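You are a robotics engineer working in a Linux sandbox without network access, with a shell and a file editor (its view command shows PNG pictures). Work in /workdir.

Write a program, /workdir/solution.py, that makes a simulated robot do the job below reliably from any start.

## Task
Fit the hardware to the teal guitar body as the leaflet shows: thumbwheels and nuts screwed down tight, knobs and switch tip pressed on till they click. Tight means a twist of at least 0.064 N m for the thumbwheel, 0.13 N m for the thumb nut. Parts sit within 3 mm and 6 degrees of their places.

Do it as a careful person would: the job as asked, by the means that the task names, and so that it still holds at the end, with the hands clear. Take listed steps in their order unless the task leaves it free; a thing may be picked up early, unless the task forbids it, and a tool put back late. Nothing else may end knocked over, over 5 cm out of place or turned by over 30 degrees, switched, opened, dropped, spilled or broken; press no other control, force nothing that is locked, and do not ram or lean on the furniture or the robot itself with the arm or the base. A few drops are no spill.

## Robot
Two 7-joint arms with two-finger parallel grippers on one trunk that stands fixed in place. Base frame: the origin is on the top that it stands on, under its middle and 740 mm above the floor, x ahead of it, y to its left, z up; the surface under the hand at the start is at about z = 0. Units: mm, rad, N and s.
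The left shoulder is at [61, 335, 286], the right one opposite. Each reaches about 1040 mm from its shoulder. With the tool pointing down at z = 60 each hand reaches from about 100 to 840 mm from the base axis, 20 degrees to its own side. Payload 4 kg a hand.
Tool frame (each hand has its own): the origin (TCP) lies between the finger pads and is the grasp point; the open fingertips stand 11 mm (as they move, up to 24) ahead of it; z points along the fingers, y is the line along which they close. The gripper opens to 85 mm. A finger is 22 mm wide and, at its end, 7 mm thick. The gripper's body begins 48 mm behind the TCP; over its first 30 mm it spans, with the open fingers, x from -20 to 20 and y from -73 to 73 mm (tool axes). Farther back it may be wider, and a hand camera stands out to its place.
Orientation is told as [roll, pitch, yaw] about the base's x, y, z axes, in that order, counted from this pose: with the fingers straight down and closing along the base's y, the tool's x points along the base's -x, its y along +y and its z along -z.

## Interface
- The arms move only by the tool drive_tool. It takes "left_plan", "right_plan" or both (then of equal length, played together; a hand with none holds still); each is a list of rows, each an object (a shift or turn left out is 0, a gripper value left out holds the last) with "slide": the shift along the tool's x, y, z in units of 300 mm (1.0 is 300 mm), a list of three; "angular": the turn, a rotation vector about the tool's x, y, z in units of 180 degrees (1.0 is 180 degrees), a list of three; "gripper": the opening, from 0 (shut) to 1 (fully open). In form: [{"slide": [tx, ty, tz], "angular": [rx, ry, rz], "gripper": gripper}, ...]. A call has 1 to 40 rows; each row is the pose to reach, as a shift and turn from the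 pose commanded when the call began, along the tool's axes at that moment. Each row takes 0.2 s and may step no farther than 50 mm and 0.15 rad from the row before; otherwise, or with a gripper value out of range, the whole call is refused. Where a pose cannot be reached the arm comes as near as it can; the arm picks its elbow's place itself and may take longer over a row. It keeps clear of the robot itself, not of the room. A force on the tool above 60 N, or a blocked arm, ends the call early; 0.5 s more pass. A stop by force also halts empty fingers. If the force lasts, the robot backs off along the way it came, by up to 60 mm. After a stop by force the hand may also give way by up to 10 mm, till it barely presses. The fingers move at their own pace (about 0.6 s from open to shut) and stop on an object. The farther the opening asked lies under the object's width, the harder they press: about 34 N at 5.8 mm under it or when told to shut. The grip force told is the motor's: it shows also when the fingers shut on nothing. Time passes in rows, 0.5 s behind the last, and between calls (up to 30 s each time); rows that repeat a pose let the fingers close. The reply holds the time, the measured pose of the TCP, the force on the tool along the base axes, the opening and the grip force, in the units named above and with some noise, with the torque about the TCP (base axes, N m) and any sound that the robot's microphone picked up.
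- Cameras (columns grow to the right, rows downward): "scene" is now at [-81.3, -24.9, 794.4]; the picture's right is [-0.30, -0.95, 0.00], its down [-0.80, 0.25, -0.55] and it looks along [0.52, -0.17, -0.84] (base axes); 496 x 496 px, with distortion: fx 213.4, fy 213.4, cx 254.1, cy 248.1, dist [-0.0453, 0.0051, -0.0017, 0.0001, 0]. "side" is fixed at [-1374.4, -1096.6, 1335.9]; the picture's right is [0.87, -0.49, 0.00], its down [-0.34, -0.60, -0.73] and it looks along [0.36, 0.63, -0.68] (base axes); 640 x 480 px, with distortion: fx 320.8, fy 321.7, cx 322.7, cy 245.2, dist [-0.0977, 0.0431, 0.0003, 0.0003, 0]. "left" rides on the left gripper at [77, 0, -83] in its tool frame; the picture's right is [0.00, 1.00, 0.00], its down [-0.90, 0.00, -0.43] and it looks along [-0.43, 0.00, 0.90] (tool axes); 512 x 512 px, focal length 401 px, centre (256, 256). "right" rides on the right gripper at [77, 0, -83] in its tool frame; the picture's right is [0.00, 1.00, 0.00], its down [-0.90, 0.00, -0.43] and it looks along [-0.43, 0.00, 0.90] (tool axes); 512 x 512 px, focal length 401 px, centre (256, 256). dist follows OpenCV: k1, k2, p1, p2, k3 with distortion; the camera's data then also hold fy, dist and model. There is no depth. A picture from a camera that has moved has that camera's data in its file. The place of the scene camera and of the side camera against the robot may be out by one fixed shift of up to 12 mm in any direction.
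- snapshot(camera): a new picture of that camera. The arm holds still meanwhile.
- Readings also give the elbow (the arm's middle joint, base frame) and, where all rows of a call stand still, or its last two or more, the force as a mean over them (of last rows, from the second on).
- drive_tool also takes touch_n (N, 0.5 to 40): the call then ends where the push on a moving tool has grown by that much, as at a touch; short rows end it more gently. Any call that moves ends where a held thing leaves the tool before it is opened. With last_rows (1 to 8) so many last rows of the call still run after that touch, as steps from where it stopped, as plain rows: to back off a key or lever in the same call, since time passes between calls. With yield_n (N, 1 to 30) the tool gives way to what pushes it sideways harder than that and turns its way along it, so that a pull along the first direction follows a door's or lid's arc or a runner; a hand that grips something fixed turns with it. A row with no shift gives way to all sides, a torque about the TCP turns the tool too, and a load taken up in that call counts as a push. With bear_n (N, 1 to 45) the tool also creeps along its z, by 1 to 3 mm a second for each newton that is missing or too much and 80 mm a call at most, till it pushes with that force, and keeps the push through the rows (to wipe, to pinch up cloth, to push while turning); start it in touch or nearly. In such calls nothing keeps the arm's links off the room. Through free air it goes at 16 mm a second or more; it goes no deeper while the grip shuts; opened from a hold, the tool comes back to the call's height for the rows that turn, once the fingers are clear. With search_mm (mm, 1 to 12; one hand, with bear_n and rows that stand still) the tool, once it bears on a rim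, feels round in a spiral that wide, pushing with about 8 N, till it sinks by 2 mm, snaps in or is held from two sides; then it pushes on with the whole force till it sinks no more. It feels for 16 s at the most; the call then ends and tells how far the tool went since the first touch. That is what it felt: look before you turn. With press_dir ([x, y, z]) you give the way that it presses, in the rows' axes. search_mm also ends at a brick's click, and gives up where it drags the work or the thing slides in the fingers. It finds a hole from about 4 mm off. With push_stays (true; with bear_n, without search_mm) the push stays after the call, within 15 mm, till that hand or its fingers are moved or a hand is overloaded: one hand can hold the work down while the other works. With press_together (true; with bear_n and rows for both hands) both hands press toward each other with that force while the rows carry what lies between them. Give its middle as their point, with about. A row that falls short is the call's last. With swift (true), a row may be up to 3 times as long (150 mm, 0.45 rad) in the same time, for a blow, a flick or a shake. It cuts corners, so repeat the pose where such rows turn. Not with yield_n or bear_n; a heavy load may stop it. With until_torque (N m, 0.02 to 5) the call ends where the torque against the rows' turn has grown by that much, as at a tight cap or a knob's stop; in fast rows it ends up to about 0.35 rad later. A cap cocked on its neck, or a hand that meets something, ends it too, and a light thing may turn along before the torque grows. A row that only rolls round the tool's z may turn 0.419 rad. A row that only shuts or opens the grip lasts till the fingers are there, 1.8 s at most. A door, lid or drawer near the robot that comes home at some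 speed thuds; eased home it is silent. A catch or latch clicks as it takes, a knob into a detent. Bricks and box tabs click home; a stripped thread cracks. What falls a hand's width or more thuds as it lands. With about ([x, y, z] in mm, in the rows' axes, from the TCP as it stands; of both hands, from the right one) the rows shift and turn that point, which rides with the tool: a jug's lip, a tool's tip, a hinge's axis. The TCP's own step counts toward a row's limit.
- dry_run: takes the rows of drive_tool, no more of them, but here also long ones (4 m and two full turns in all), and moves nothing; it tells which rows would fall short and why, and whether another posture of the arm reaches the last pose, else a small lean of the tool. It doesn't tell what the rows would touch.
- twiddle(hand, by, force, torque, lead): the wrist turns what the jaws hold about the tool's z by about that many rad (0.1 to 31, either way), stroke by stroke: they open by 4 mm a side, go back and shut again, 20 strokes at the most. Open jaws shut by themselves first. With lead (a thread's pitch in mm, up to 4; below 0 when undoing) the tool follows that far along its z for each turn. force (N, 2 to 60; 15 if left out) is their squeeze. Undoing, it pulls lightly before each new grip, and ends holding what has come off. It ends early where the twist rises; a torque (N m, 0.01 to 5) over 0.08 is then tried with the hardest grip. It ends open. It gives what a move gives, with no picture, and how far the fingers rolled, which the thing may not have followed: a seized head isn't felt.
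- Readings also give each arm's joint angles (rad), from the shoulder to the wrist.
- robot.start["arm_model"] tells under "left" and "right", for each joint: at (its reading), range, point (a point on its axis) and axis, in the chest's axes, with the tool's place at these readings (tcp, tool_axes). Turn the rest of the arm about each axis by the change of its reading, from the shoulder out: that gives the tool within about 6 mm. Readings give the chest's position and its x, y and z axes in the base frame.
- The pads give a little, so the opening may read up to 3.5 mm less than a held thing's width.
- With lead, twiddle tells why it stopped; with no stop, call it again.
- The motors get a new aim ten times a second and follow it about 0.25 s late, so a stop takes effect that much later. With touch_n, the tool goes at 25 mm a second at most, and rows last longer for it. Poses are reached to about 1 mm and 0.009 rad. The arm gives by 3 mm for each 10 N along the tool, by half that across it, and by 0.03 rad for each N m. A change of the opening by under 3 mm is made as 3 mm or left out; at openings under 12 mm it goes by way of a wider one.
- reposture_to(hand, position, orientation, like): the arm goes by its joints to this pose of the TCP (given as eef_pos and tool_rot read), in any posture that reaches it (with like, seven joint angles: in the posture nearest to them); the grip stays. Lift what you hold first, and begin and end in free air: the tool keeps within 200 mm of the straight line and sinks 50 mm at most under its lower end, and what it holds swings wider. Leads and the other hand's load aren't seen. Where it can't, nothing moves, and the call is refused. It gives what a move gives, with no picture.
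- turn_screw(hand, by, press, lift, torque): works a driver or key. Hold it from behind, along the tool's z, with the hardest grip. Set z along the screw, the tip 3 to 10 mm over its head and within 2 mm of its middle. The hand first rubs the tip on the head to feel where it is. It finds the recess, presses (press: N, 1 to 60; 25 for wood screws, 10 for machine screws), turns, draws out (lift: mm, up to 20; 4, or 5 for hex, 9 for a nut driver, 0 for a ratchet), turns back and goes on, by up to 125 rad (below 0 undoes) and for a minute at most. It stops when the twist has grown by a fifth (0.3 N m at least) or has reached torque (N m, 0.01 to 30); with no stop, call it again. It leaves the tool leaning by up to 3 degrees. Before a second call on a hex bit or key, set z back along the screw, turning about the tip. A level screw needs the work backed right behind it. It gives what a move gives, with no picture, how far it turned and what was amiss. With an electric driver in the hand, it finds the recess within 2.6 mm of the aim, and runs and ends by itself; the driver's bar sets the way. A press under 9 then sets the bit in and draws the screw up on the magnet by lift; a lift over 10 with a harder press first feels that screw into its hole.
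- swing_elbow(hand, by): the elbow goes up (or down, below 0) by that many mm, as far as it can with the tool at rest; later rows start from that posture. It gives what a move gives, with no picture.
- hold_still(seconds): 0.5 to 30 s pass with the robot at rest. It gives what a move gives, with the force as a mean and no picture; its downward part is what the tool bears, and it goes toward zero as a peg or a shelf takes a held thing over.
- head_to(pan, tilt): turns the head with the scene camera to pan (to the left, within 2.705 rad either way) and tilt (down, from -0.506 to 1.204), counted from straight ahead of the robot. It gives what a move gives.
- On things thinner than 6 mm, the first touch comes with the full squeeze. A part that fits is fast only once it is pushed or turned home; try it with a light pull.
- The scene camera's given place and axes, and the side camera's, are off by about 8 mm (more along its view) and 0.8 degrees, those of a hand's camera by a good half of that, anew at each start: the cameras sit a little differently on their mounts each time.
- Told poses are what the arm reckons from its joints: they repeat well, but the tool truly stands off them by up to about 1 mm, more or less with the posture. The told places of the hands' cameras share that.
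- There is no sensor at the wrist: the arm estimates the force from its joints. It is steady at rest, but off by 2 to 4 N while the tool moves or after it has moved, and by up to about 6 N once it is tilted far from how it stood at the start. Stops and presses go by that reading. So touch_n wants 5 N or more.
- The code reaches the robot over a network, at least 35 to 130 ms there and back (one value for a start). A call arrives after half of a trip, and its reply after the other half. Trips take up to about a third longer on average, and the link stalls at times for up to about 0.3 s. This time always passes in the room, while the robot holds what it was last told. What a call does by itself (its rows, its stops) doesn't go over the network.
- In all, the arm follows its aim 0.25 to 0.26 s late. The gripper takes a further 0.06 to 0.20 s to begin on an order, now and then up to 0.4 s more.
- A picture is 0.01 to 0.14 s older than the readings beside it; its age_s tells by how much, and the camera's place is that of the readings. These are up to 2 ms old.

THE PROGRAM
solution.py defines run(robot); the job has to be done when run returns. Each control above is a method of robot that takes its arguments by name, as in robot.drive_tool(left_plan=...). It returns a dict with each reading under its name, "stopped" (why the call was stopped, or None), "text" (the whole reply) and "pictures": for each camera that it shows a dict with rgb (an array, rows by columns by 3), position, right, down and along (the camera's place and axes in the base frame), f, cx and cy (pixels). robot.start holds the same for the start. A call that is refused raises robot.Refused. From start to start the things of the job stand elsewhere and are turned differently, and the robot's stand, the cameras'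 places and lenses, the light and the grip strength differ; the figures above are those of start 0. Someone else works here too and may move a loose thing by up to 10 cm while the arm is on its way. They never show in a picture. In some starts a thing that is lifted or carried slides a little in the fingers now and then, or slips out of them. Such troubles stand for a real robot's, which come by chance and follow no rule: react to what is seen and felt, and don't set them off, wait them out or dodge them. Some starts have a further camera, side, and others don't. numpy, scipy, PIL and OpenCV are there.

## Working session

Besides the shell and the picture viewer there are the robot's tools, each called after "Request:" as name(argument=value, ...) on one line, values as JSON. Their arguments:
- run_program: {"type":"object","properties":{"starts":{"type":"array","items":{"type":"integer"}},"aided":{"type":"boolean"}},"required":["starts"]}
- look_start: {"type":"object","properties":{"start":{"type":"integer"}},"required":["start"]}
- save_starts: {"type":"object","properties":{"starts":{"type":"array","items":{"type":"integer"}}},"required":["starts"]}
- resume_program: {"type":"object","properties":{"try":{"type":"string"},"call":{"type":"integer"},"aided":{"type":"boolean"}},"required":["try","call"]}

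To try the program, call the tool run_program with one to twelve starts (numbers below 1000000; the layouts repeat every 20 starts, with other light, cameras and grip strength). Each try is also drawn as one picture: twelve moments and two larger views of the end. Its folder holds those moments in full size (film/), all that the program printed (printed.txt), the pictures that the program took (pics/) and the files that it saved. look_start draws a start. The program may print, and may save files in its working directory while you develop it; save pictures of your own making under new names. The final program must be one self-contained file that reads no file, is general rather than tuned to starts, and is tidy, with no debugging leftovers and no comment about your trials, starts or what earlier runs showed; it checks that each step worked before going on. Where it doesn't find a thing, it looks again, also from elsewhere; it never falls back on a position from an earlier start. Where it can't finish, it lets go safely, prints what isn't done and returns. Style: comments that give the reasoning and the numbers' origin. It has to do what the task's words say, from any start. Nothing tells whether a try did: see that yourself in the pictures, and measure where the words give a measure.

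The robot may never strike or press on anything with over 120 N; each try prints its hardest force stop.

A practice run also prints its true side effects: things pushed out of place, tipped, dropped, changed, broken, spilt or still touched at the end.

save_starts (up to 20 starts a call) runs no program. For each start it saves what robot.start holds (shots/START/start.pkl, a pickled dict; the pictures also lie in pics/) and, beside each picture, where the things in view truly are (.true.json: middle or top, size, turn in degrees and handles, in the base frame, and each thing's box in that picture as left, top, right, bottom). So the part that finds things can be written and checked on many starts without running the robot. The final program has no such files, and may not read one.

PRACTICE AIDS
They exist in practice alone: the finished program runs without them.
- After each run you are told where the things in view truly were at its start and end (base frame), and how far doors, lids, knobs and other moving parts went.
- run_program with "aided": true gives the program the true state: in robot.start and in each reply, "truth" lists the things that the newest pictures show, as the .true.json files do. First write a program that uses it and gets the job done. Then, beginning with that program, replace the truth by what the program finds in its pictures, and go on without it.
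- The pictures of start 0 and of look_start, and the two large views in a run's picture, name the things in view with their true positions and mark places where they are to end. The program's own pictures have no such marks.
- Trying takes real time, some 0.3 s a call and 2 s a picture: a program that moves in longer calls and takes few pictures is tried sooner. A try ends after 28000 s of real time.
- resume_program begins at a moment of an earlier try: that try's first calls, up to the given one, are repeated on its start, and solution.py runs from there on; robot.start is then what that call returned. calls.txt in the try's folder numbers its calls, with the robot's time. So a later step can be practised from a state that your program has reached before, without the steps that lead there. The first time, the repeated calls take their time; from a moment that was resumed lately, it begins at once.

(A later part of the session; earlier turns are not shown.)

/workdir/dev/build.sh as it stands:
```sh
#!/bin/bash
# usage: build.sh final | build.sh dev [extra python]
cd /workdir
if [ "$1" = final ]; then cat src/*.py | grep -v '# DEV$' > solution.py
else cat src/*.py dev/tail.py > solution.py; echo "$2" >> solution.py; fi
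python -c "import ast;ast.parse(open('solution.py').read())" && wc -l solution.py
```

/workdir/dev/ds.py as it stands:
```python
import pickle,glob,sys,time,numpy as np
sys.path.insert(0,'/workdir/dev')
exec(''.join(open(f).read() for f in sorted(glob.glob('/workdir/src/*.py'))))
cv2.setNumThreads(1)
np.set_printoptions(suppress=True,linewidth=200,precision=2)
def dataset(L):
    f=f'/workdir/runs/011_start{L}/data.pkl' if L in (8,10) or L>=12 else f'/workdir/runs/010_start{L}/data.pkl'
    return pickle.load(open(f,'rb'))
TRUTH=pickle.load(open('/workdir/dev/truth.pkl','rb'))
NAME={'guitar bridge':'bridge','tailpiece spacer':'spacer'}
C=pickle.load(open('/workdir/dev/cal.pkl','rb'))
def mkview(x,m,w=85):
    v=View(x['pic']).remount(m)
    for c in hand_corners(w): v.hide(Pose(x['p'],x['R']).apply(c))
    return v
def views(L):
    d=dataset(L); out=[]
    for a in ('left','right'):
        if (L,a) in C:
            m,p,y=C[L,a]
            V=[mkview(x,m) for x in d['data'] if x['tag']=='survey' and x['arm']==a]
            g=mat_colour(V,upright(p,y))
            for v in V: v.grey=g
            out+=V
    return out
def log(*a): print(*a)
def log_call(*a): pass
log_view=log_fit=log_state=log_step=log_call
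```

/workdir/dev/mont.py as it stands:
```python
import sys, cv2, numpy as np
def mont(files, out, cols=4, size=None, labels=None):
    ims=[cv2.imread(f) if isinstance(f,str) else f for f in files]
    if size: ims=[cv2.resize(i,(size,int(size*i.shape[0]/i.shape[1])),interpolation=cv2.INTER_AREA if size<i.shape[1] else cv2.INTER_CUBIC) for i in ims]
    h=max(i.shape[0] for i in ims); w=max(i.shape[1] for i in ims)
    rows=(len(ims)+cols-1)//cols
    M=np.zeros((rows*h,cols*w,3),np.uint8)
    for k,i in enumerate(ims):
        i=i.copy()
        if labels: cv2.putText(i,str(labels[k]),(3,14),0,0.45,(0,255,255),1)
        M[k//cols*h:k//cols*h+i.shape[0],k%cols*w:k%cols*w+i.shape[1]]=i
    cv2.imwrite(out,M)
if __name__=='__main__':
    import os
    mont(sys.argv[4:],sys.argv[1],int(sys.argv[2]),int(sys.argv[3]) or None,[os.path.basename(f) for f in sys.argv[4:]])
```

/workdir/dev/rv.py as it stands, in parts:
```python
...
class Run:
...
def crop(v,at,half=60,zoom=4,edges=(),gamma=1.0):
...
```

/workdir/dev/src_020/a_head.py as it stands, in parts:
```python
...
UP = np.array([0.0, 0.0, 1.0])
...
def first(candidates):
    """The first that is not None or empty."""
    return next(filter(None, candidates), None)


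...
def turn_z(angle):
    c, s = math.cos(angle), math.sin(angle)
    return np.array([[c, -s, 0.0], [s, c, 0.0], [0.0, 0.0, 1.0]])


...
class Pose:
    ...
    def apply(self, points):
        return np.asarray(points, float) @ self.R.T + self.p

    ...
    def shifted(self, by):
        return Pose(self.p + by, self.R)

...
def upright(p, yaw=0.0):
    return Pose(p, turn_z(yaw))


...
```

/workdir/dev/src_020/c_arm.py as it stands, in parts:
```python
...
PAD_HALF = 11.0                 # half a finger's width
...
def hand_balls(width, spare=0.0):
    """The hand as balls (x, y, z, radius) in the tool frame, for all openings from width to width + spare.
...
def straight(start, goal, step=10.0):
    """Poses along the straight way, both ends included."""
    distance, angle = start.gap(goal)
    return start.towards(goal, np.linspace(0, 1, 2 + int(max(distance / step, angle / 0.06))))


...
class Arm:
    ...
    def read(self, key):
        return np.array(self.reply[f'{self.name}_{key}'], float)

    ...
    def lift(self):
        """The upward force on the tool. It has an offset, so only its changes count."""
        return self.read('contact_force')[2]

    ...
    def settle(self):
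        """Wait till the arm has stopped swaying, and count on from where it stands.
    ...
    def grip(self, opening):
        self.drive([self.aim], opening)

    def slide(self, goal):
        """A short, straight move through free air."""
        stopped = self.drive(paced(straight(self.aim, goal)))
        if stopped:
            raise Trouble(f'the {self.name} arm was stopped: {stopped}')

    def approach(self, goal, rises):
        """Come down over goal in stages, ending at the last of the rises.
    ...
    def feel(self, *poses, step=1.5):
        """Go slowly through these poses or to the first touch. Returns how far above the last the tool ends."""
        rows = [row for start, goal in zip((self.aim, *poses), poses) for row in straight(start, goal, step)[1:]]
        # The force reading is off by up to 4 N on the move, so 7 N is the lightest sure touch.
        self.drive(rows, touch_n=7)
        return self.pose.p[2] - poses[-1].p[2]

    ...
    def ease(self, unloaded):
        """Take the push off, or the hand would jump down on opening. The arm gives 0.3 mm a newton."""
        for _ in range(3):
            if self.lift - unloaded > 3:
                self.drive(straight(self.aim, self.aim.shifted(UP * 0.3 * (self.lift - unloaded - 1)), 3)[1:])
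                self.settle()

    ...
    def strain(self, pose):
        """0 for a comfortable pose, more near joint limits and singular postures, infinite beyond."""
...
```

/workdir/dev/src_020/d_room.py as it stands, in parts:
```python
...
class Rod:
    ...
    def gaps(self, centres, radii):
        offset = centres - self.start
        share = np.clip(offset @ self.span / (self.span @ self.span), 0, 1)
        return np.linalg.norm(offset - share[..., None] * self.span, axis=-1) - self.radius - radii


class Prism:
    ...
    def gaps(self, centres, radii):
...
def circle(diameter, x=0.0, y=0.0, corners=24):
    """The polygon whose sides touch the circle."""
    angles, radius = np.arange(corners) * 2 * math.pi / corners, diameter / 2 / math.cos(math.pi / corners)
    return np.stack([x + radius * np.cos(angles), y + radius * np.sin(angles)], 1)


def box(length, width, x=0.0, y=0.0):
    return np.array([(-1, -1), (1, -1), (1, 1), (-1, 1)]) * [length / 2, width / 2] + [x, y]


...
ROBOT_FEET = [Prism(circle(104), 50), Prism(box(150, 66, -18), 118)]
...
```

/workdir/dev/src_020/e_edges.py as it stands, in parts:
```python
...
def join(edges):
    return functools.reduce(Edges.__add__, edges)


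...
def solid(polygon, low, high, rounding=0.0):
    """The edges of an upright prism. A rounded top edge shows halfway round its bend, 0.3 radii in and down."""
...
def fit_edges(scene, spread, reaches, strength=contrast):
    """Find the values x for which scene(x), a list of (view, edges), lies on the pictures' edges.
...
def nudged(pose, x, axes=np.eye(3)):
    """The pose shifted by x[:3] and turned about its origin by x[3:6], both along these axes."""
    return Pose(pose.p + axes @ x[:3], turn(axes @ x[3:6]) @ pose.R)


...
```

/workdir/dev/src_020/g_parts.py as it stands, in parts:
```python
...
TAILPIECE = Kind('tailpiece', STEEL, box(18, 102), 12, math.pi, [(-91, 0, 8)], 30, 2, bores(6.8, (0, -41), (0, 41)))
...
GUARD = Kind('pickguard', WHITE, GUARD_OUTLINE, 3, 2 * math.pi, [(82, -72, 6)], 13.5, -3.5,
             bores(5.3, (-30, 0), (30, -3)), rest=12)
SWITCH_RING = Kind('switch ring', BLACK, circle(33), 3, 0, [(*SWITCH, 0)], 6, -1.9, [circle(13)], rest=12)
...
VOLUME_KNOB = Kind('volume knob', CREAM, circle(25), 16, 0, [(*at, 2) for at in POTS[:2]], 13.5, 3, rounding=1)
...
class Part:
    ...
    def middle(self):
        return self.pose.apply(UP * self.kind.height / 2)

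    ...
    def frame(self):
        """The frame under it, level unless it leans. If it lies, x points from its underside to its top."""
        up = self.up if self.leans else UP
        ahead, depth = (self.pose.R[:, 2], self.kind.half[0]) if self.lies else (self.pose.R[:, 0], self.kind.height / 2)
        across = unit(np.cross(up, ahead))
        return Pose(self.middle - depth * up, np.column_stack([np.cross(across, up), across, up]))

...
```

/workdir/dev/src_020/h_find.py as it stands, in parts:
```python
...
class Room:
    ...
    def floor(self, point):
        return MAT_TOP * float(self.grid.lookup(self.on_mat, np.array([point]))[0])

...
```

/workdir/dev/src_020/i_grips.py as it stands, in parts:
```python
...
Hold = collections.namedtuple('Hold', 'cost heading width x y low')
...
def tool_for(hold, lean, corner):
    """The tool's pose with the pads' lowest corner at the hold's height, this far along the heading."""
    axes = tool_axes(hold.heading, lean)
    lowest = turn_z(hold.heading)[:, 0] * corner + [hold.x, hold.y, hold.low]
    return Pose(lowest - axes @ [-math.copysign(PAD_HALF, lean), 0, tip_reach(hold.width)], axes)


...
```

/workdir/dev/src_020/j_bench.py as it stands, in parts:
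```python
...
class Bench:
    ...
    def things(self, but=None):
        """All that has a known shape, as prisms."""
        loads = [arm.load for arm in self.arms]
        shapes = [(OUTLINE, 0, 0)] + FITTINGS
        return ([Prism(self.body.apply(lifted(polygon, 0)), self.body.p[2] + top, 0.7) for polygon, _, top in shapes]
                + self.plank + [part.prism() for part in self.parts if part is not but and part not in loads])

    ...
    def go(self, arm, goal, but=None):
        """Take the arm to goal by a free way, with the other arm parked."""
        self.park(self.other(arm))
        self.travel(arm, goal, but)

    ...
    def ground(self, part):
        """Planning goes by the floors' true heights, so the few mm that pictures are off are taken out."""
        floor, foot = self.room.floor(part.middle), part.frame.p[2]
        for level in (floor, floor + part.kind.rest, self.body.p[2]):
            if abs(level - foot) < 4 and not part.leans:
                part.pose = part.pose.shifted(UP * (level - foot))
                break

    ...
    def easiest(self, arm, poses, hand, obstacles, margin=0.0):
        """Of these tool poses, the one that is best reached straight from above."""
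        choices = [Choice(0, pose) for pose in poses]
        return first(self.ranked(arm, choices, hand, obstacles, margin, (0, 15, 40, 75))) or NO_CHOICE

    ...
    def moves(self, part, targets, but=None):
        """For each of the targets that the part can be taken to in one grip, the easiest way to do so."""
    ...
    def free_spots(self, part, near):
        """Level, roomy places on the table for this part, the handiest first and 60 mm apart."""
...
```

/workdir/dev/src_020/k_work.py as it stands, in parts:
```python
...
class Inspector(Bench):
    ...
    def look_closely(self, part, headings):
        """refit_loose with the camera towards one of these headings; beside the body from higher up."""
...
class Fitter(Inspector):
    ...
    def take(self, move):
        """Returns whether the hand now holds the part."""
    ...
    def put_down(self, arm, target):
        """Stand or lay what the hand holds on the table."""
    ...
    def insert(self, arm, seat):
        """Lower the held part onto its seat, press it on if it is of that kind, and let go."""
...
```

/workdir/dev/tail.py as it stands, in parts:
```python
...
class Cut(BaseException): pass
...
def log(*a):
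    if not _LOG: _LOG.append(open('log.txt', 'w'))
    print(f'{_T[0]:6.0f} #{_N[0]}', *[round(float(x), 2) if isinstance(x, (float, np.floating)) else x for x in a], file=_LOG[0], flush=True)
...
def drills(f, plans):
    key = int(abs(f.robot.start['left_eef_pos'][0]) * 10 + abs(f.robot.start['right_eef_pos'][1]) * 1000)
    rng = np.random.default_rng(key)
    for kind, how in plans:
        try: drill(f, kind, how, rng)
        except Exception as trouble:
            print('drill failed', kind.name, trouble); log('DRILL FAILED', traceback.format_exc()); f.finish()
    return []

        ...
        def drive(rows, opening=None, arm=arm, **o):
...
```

```bash
cd /workdir; cat >> dev/tail.py <<'E'

def truth_of(f, arm, part):
    t = [t for t in f.robot.snapshot(camera=arm.name).get('truth') or [] if t['name'] == part.kind.name]
    return min(t, key=lambda t: math.dist(t['centre'][:2], part.middle[:2])) if t else None

def drag_test(f):
    key = int(abs(f.robot.start['left_eef_pos'][0]) * 10 + abs(f.robot.start['right_eef_pos'][1]) * 1000)
    for n, kind in enumerate((SWITCH_RING, GUARD, TAILPIECE, VOLUME_KNOB)):
      try:
        part = first(p for p in f.parts if p.kind is kind)
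        if kind.rest:
            spots = f.free_spots(part, part.middle)
            spots.sort(key=lambda s: (s[2] > 1) != (key + n) % 2)
            for _ in range(3):
                move = first(m for m in f.moves(part, [upright(s, y) for s in spots for y in (0, 1.57, 3.14, -1.57)]) if m.cost < 3.5)
                if f.take(move): break
            f.put_down(move.arm, move.target)
        for how, force in (('drag', 6), ('drag', 14), ('push', 0)):
            f.look_closely(part, np.arange(8) * math.pi / 4); f.ground(part)
            obstacles, best = f.obstacles(part), None
            for a in np.arange(12) * math.pi / 6:
                d = turn_z(a)[:, 0]
                pts = np.array([part.pose.apply(kind.corners) + s * d for s in (15, 30, 45)]) * [1, 1, 0] + UP * 4
                gap = min(o.gaps(pts, 0.1).min() for o in f.things(part) + [f.room] + ROBOT_FEET)
                if any(f.room.floor(p) != f.room.floor(part.middle) for p in pts[-1]): gap -= 8
                back = 0 if how == 'drag' else ((part.middle - part.pose.apply(kind.corners)) @ d).max() + 17
                z = part.middle[2] + kind.height / 2 + 1.2 if how == 'drag' else part.frame.p[2] + 1.2
                poses = [tool_for(Hold(0, a + h, 0, *(part.middle - back * d)[:2], z), 0, -PAD_HALF) for h in (0, math.pi)]
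                for arm in f.arms:
                    c = f.easiest(arm, poses, hand_balls(0), obstacles)
                    if c.pose is not None and arm.strain(c.pose.shifted(50 * d)) < 1.5 and (best is None or c.cost - min(gap, 12) < best[0]): best = c.cost - min(gap, 12), arm, c.pose, d, back
            _, arm, pose, d, back = best
            arm.grip(0); f.go(arm, pose.shifted(UP * 40), part); t0 = truth_of(f, arm, part)
            arm.approach(pose, (18, 6)); unloaded = arm.lift
            arm.feel(pose.shifted(-UP * 4))
            if how == 'push': arm.ease(unloaded); arm.slide(arm.aim.shifted(UP * 0.8))
            p0 = arm.pose.p
            rows = straight(arm.aim, arm.aim.shifted((40 + 6 * (how == 'push')) * d), 4)[1:]
            stopped = arm.drive(rows, bear_n=force) if how == 'drag' else arm.drive(rows, touch_n=12)
            arm.settle(); F = arm.read('contact_force'); p1 = arm.pose.p
            arm.ease(unloaded); arm.slide(arm.aim.shifted(UP * 40)); t1 = truth_of(f, arm, part)
            moved = np.subtract(t1['centre'], t0['centre'])
            print(kind.name, how, force, 'floor', f.room.floor(part.middle), 'hand', (p1 - p0).round(1), 'part', moved, 'turn', t1['yaw'] - t0['yaw'], 'tilt', t1['tilt'], 'F', F, stopped)
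            part.pose = upright(part.pose.p + moved * [1, 1, 0], math.radians(t1['yaw']))
      except Exception as e: print(kind.name, 'failed', repr(e)); log(traceback.format_exc())
    return []
E
dev/build.sh dev "CUT=1200
only=drag_test"
```

```text
2686 solution.py
```

Request:
run_program(starts=[1,3,5,13], aided=true)

```text
start 1: the program ran to its end; ended at 580 s after 476 calls; force stops 0; side effects: none; picture: runs/021_start1/film.png
truly, at the start (base frame, mm): tailpiece spacer middle [337.0, 274.0, 6.0], turned -114.0 degrees; guitar bridge middle [440.0, 170.0, 9.0], turned -109.0 degrees; tailpiece middle [203.0, 175.0, 8.0], turned 172.0 degrees; neck pickup middle [271.0, -475.0, 13.0], turned -104.0 degrees; pickup ring middle [291.0, -402.0, 6.0], turned -90.0 degrees; bridge pickup middle [92.0, -441.0, 11.0], turned -162.0 degrees; pickup ring middle [573.0, -462.0, 4.0], turned 19.0 degrees; pickguard middle [416.0, -463.0, 16.0], turned -99.0 degrees; switch ring middle [399.0, -562.0, 16.0], turned -99.0 degrees; thumbwheel middle [325.0, 233.0, 6.0], turned -139.0 degrees; thumbwheel middle [349.0, 329.0, 6.0], turned 127.0 degrees; thumb nut middle [587.0, 180.0, 6.0], turned -2.0 degrees; thumb nut middle [522.0, 266.0, 7.0], turned 39.0 degrees; volume knob middle [354.0, 149.0, 10.0], turned -90.0 degrees; volume knob middle [260.0, 329.0, 10.0], turned -27.0 degrees; tone knob middle [269.0, 277.0, 10.0], turned 88.0 degrees
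truly, at the end (base frame, mm): 
switch ring drag 6 floor 0.0 hand [ 34.7 -19.9  -0.2] part [ 27. -15.   0.] turn 1.0 tilt 0 F [-2.4 -0.3  7.2] None
switch ring drag 14 floor 0.0 hand [-30.   17.9  -0.3] part [-34.  19.   0.] turn 0.0 tilt 0 F [ 3.3 -2.2 14.1] None
switch ring push 0 floor 0.0 hand [ 39.6 -23.    0.6] part [ 35. -17.   0.] turn 16.0 tilt 0 F [-1.3 -0.5  0.6] None
pickguard failed AttributeError("'NoneType' object has no attribute 'arm'")
tailpiece drag 6 floor 2.0 hand [20.1 33.  -0.2] part [0. 0. 0.] turn 0.0 tilt 0 F [-3.2 -4.2  7.1] None
tailpiece drag 14 floor 2.0 hand [19.  33.2 -0.4] part [0. 0. 0.] turn 0.0 tilt 0 F [-1.5 -8.4 13. ] None
tailpiece push 0 floor 2.0 hand [-22.2 -39.2   0. ] part [-12.  -7.   0.] turn -348.0 tilt 0 F [2.8 1.  3.8] None
volume knob drag 6 floor 2.0 hand [ 0.  39.9 -3. ] part [-5. 19.  4.] turn -79.0 tilt 85 F [-1.  -0.9 -0.1] None
volume knob drag 14 floor 2.0 hand [18.5 38.9 -1.9] part [ 7. 22. -4.] turn 251.0 tilt 180 F [-0.8  3.1  7.7] None
volume knob failed TypeError("'NoneType' object is not subscriptable")
Not done: thumbwheel, thumbwheel, bridge, spacer, spacer, tailpiece, thumb nut, thumb nut, bridge pickup, neck pickup, pickup ring, pickup ring, pickguard, switch ring, switch tip, tone knob, tone knob, volume knob, volume knob.

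start 3: the program ran to its end; ended at 752 s after 599 calls; force stops 0; side effects: none; picture: runs/021_start3/film.png
truly, at the start (base frame, mm): tailpiece spacer middle [484.0, 308.0, 6.0], turned 163.0 degrees; tailpiece spacer middle [246.0, 410.0, 6.0], turned -80.0 degrees; guitar bridge middle [264.0, 296.0, 9.0], turned -117.0 degrees; tailpiece middle [365.0, 261.0, 8.0], turned -41.0 degrees; neck pickup middle [409.0, -336.0, 13.0], turned 89.0 degrees; pickup ring middle [317.0, -252.0, 6.0], turned -71.0 degrees; bridge pickup middle [135.0, -242.0, 11.0], turned 70.0 degrees; pickup ring middle [207.0, -363.0, 6.0], turned -33.0 degrees; pickguard middle [486.0, -312.0, 16.0], turned -87.0 degrees; switch ring middle [492.0, -413.0, 16.0], turned -87.0 degrees; thumbwheel middle [408.0, 428.0, 6.0], turned -55.0 degrees; thumbwheel middle [481.0, 253.0, 6.0], turned 11.0 degrees; thumb nut middle [584.0, 337.0, 6.0], turned 16.0 degrees; thumb nut middle [239.0, 368.0, 8.0], turned 2.0 degrees; volume knob middle [526.0, 331.0, 9.0], turned -153.0 degrees; volume knob middle [110.0, 200.0, 8.0], turned 134.0 degrees
truly, at the end (base frame, mm): tailpiece spacer middle [484.0, 308.0, 6.0], turned 163.0 degrees; tailpiece spacer middle [246.0, 410.0, 6.0], turned -80.0 degrees; guitar bridge middle [264.0, 296.0, 9.0], turned -117.0 degrees; tailpiece middle [340.0, 281.0, 8.0], turned -41.0 degrees; neck pickup middle [409.0, -336.0, 13.0], turned 89.0 degrees; pickup ring middle [317.0, -252.0, 6.0], turned -71.0 degrees; bridge pickup middle [135.0, -242.0, 11.0], turned 70.0 degrees; pickup ring middle [207.0, -363.0, 6.0], turned -33.0 degrees; pickguard middle [312.0, 371.0, 4.0], turned 76.0 degrees; switch ring middle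 [507.0, -468.0, 2.0], turned -105.0 degrees; thumbwheel middle [408.0, 428.0, 6.0], turned -55.0 degrees; thumbwheel middle [481.0, 253.0, 6.0], turned 11.0 degrees; thumb nut middle [584.0, 337.0, 6.0], turned 16.0 degrees; thumb nut middle [239.0, 368.0, 8.0], turned 2.0 degrees; volume knob middle [532.0, 311.0, 12.0], turned -170.0 degrees; volume knob middle [110.0, 200.0, 8.0], turned 134.0 degrees
switch ring drag 6 floor 0.0 hand [ 34.9 -19.1  -0.2] part [ 30. -16.   0.] turn -1.0 tilt 0 F [-2.5  4.1  7. ] None
switch ring drag 14 floor 0.0 hand [-30.   17.2   0. ] part [-33.  19.   0.] turn 0.0 tilt 0 F [ 4.6 -0.3 12.9] None
switch ring push 0 floor 0.0 hand [-46.2   0.    0.1] part [-42.  -6.   0.] turn -20.0 tilt 0 F [ 4.9 -0.4  1.7] None
pickguard drag 6 floor 2.0 hand [  0.5 -39.5   0. ] part [ 0. -1.  0.] turn 0.0 tilt 0 F [-0.8  2.9  4.5] None
pickguard drag 14 floor 2.0 hand [  2.  -37.   -0.3] part [ 0. -1.  0.] turn 0.0 tilt 0 F [-1.5  5.9 12.2] None
pickguard push 0 floor 2.0 hand [-39.9  23.4  -0.7] part [-26.   9.   0.] turn -14.0 tilt 0 F [ 0.2 -0.8  1.8] None
tailpiece drag 6 floor 2.0 hand [20.2 34.4  0.2] part [0. 0. 0.] turn 0.0 tilt 0 F [-1.7 -3.6  4.7] None
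tailpiece drag 14 floor 2.0 hand [20.  34.4 -0.2] part [0. 0. 0.] turn 0.0 tilt 0 F [-1.5 -5.2 14.2] None
tailpiece push 0 floor 2.0 hand [-39.   22.4   0. ] part [-25.  20.   0.] turn 0.0 tilt 0 F [4.3 0.  1.7] None
volume knob drag 6 floor 0.0 hand [19.3 34.9 -4.2] part [ 2. -1.  0.] turn 0.0 tilt 5 F [-2.2 -0.4  1. ] None
volume knob drag 14 floor 0.0 hand [-19.9  34.1 -10.1] part [ 6. 18.  3.] turn 11.0 tilt 85 F [-0.7  2.1  1.3] None
The volume knob is not at [535. 347.]; looking for it.
volume knob push 0 floor 0.0 hand [  0.1 -46.2  -0.3] part [ -2. -37.   0.] turn -28.0 tilt 85 F [1.1 0.  1.1] None
Not done: thumbwheel, thumbwheel, bridge, spacer, spacer, tailpiece, thumb nut, thumb nut, bridge pickup, neck pickup, pickup ring, pickup ring, pickguard, switch ring, switch tip, tone knob, tone knob, volume knob, volume knob.

start 5: the program ran to its end; ended at 731 s after 531 calls; force stops 1, the hardest at 60 N; side effects: none; picture: runs/021_start5/film.png
truly, at the start (base frame, mm): guitar bridge middle [349.0, 248.0, 9.0], turned -101.0 degrees; tailpiece middle [505.0, 240.0, 8.0], turned 97.0 degrees; neck pickup middle [147.0, -251.0, 11.0], turned -176.0 degrees; pickup ring middle [292.0, -249.0, 6.0], turned -90.0 degrees; bridge pickup middle [309.0, -338.0, 13.0], turned 129.0 degrees; pickup ring middle [598.0, -279.0, 4.0], turned -78.0 degrees; pickguard middle [472.0, -322.0, 16.0], turned -91.0 degrees; switch ring middle [470.0, -423.0, 16.0], turned -91.0 degrees; thumbwheel middle [574.0, 285.0, 4.0], turned -30.0 degrees; thumb nut middle [429.0, 375.0, 8.0], turned 84.0 degrees; thumb nut middle [290.0, 418.0, 8.0], turned 108.0 degrees; volume knob middle [104.0, 241.0, 8.0], turned -114.0 degrees; volume knob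 middle [524.0, 369.0, 9.0], turned 124.0 degrees; tone knob middle [486.0, 422.0, 10.0], turned -61.0 degrees; tone knob middle [345.0, 353.0, 10.0], turned 70.0 degrees; leaflet middle [626.0, 0.0, 133.0], turned -90.0 degrees
truly, at the end (base frame, mm): tailpiece spacer middle [423.0, 336.0, 6.0], turned -27.0 degrees; tailpiece spacer middle [294.0, 307.0, 6.0], turned 124.0 degrees; guitar bridge middle [349.0, 248.0, 9.0], turned -101.0 degrees; tailpiece middle [513.0, 246.0, 8.0], turned 72.0 degrees; neck pickup middle [147.0, -251.0, 11.0], turned -176.0 degrees; pickup ring middle [292.0, -249.0, 6.0], turned -90.0 degrees; bridge pickup middle [309.0, -338.0, 13.0], turned 129.0 degrees; pickup ring middle [598.0, -279.0, 4.0], turned -78.0 degrees; pickguard middle [578.0, -367.0, 2.0], turned 14.0 degrees; switch ring middle [351.0, -398.0, 4.0], turned -98.0 degrees; thumbwheel middle [574.0, 285.0, 4.0], turned -30.0 degrees; thumbwheel middle [422.0, 226.0, 6.0], turned 94.0 degrees; thumb nut middle [429.0, 375.0, 8.0], turned 84.0 degrees; thumb nut middle [290.0, 418.0, 8.0], turned 108.0 degrees; volume knob middle [104.0, 241.0, 8.0], turned -114.0 degrees; volume knob middle [584.0, 409.0, 8.0], turned 138.0 degrees
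switch ring drag 6 floor 2.0 hand [-34.8  20.   -2.8] part [1. 0. 0.] turn 0.0 tilt 0 F [-1.1 -3.1  2.5] None
switch ring drag 14 floor 2.0 hand [-28.4  16.8  -3. ] part [0. 0. 0.] turn -1.0 tilt 0 F [-3.  -1.2  2.1] stopped in row 10 (right hand): the force on the tool passed its limit at 60 N (the readings are from after the stop); the commanded pose is now the measured one
switch ring push 0 floor 2.0 hand [-40.   22.4  -0.9] part [-34.  20.   0.] turn -6.0 tilt 0 F [-1.  -0.4  2.9] None
pickguard drag 6 floor 0.0 hand [40.5  0.6 -0.1] part [29.  0.  0.] turn 0.0 tilt 0 F [-1.9  0.9  2.2] None
pickguard drag 14 floor 0.0 hand [-31.   18.8   0.1] part [-31.  19.   0.] turn 0.0 tilt 0 F [ 0.8 -4.2 13.2] None
pickguard push 0 floor 0.0 hand [-22.8  40.5   0.2] part [-7. 21.  0.] turn 13.0 tilt 0 F [-1.7 -2.5  5.1] None
tailpiece drag 6 floor 2.0 hand [39.9  0.4 -0.7] part [0. 0. 0.] turn 0.0 tilt 0 F [-3.9  2.6  3.8] None
tailpiece drag 14 floor 2.0 hand [41.3 -0.8 -0.9] part [7. 0. 0.] turn 0.0 tilt 0 F [-4.1 -0.5 10.2] None
tailpiece push 0 floor 2.0 hand [40.  22.7 -0.5] part [1. 6. 0.] turn -25.0 tilt 0 F [-4.5 -0.3  3. ] None
The volume knob is not at [525. 370.]; looking for it.
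volume knob drag 6 floor 0.0 hand [39.9  0.5 -9.9] part [0. 0. 0.] turn 0.0 tilt 0 F [-3.6 -0.6  1. ] None
volume knob failed ValueError('list.remove(x): x not in list')
Not done: thumbwheel, thumbwheel, bridge, spacer, spacer, tailpiece, thumb nut, thumb nut, bridge pickup, neck pickup, pickup ring, pickup ring, pickguard, switch ring, switch tip, tone knob, tone knob, volume knob, volume knob.

start 13: the program ran to its end; ended at 872 s after 676 calls; force stops 0; side effects: none; picture: runs/021_start13/film.png
truly, at the start (base frame, mm): tailpiece spacer middle [481.0, 215.0, 6.0], turned 132.0 degrees; guitar bridge middle [311.0, 72.0, 9.0], turned 140.0 degrees; tailpiece middle [417.0, 50.0, 8.0], turned -90.0 degrees; neck pickup middle [327.0, -629.0, 13.0], turned -152.0 degrees; pickup ring middle [92.0, -573.0, 4.0], turned 143.0 degrees; pickup ring middle [550.0, -699.0, 4.0], turned -153.0 degrees; pickguard middle [502.0, -483.0, 16.0], turned -76.0 degrees; switch ring middle [526.0, -581.0, 16.0], turned -76.0 degrees; thumbwheel middle [147.0, 92.0, 4.0], turned 134.0 degrees; thumb nut middle [582.0, 93.0, 6.0], turned 164.0 degrees; thumb nut middle [421.0, 232.0, 8.0], turned -18.0 degrees; volume knob middle [211.0, 228.0, 10.0], turned 89.0 degrees; volume knob middle [538.0, 67.0, 8.0], turned 102.0 degrees; tone knob middle [448.0, 142.0, 10.0], turned 169.0 degrees; tone knob middle [362.0, 190.0, 10.0], turned -59.0 degrees; switch tip middle [588.0, 147.0, 6.0], turned -108.0 degrees
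truly, at the end (base frame, mm): guitar bridge middle [311.0, 72.0, 9.0], turned 140.0 degrees; tailpiece middle [415.0, 42.0, 8.0], turned -99.0 degrees; neck pickup middle [327.0, -629.0, 13.0], turned -152.0 degrees; pickup ring middle [92.0, -573.0, 4.0], turned 143.0 degrees; pickup ring middle [550.0, -699.0, 4.0], turned -153.0 degrees; pickguard middle [636.0, -460.0, 2.0], turned -11.0 degrees; switch ring middle [436.0, -612.0, 17.0], turned -128.0 degrees; thumbwheel middle [147.0, 92.0, 4.0], turned 134.0 degrees; thumb nut middle [582.0, 93.0, 6.0], turned 164.0 degrees; thumb nut middle [421.0, 232.0, 8.0], turned -18.0 degrees; volume knob middle [211.0, 228.0, 10.0], turned 89.0 degrees; volume knob middle [529.0, 104.0, 8.0], turned 98.0 degrees; tone knob middle [448.0, 142.0, 10.0], turned 169.0 degrees; tone knob middle [362.0, 190.0, 10.0], turned -59.0 degrees; valve cage middle [301.0, 550.0, 114.0], turned -90.0 degrees; scrap tray middle [337.0, 830.0, 15.0], turned -90.0 degrees
switch ring drag 6 floor 2.0 hand [-34.2  20.2  -2.8] part [-1. -1.  0.] turn -6.0 tilt 0 F [ 4.4 -0.8  3.1] None
switch ring drag 14 floor 2.0 hand [-29.7  16.3  -2.4] part [-20.   5.  13.] turn -91.0 tilt 90 F [ 6.4 -4.2  9. ] None
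The switch ring is not at [ 435. -613.]; looking for it.
switch ring failed Trouble('no switch ring is to be seen on the bench')
pickguard drag 6 floor 0.0 hand [ 34.6 -19.9   0. ] part [ 23. -13.   0.] turn 0.0 tilt 0 F [-0.2  0.8  6.1] None
pickguard drag 14 floor 0.0 hand [-14.8  31.3  -0.1] part [-19.  33.   0.] turn 0.0 tilt 0 F [ 2.6 -4.1 15.8] None
pickguard push 0 floor 0.0 hand [39.8 23.6  0. ] part [20. 16.  0.] turn -12.0 tilt 0 F [ 0.3 -0.6  1.2] None
tailpiece drag 6 floor 2.0 hand [ 34.  -19.7  -3.7] part [0. 0. 0.] turn 0.0 tilt 0 F [ 1.1 -1.7  0.4] None
tailpiece drag 14 floor 2.0 hand [ 34.9 -19.4  -5.4] part [0. 1. 0.] turn 1.0 tilt 0 F [-0.6  0.5  0.8] None
tailpiece push 0 floor 2.0 hand [-39.9 -23.    0. ] part [-2. -9.  0.] turn -10.0 tilt 0 F [ 0.1 -0.6  2. ] None
volume knob drag 6 floor 0.0 hand [-39.7   0.9  -2.6] part [-9.  1.  0.] turn 6.0 tilt 0 F [ 1.4 -1.2 -0.2] None
volume knob drag 14 floor 0.0 hand [ 2.7 38.7  0.2] part [ 0. 39.  0.] turn 0.0 tilt 0 F [ 0.5 -6.2 14.2] None
volume knob push 0 floor 0.0 hand [-4.8 -7.5  1.7] part [ 0. -3.  0.] turn -10.0 tilt 0 F [ 1.6 -0.1  1.9] stopped in row 5 (right hand): the force on the tool changed by as much as was asked; the commanded pose now lies on the row's line, as far along as the tool got
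Not done: thumbwheel, thumbwheel, bridge, spacer, spacer, tailpiece, thumb nut, thumb nut, bridge pickup, neck pickup, pickup ring, pickup ring, pickguard, switch ring, switch tip, tone knob, tone knob, volume knob, volume knob.
```

```bash
cd /workdir; cat > dev/t_rest2.py <<'E'
import sys; sys.path.insert(0,'/workdir/dev')
from rv import *
ims=[]
for name,ns,g in (('020_start25',(107,108,170,171,172,173),(472,-322,-91)),('020_start35',(263,264,267,268,318,319),(451,-273,-93)),('020_start23',(121,122,197,198),(486,-312,-87))):
    R=Run(name); views=[R[n] for n in ns]
    fr=upright((g[0],g[1],2),np.radians(g[2]))
    x0=np.array([-52,113,12,4,30,4,18,12,101,10,4.5,22.])
    def shape(p):
        a,b,w,h,rx,rw,rl,rh,px,br,pr,ph=p
        e=solid(box(165,24,30.5),0,4); e.points=(e.points-[30.5,0,0])*[(b-a)/165,w/12,h/4]+[(a+b)/2,0,0]
        out=[e]
        for s in (-1,1):
            e=solid(box(8,36),0,12); e.points=e.points*[rw/4,rl/18,rh/12]+[s*rx,0,0]; out.append(e)
        e=solid(circle(9),12,22); e.points=(e.points-[0,0,12])*[pr/4.5,pr/4.5,(ph-12)/10]+[px,0,12]; out.append(e)
        return join(out)
    def scene(x): 
        e=shape(x0+x[6:]).moved(nudged(fr,x[:6])); return [(v,e) for v in views]
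    x,sh,fo=fit_edges(scene,[1,1,.1,0,0,.01]+[2]*12,(8,6,4,3,2,2))
    print(name,x[:6],(x0+x[6:]).round(1),fo/np.maximum(sh,1))
    e=scene(x)[0][1]
    for v in (views[0],views[-1],views[-2]): ims.append(cv2.resize(crop(v,fr.apply([30 if v is views[0] else 80,0,5]),170 if v is views[0] else 130,3,[e],.7),(500,500),interpolation=cv2.INTER_AREA))
cv2.imwrite('/workdir/dev/v/m.png',np.vstack([np.hstack(ims[k:k+3]) for k in range(0,9,3)]))
E
python dev/t_rest2.py
```

```text
020_start25 [ 0.97 -0.94  0.2  -0.    0.   -0.01] [-54.8 114.8  11.8   3.6  30.    3.8  17.8  11.6 100.1  10.    3.6  18.2] [0.73 0.76 0.72 0.79 0.68 0.58]
020_start35 [-0.71 -1.11 -0.1  -0.   -0.    0.  ] [-54.9 115.   11.9   3.8  29.9   3.9  17.8  11.6  99.9  10.    3.6  17.9] [0.7  0.58 0.71 0.73 0.69 0.65]
020_start23 [-0.21 -0.82  0.11  0.   -0.    0.  ] [-55.  115.6  11.9   3.5  30.1   3.8  17.7  11.5 100.5  10.    4.   20.3] [0.37 0.38 0.53 0.64]
```

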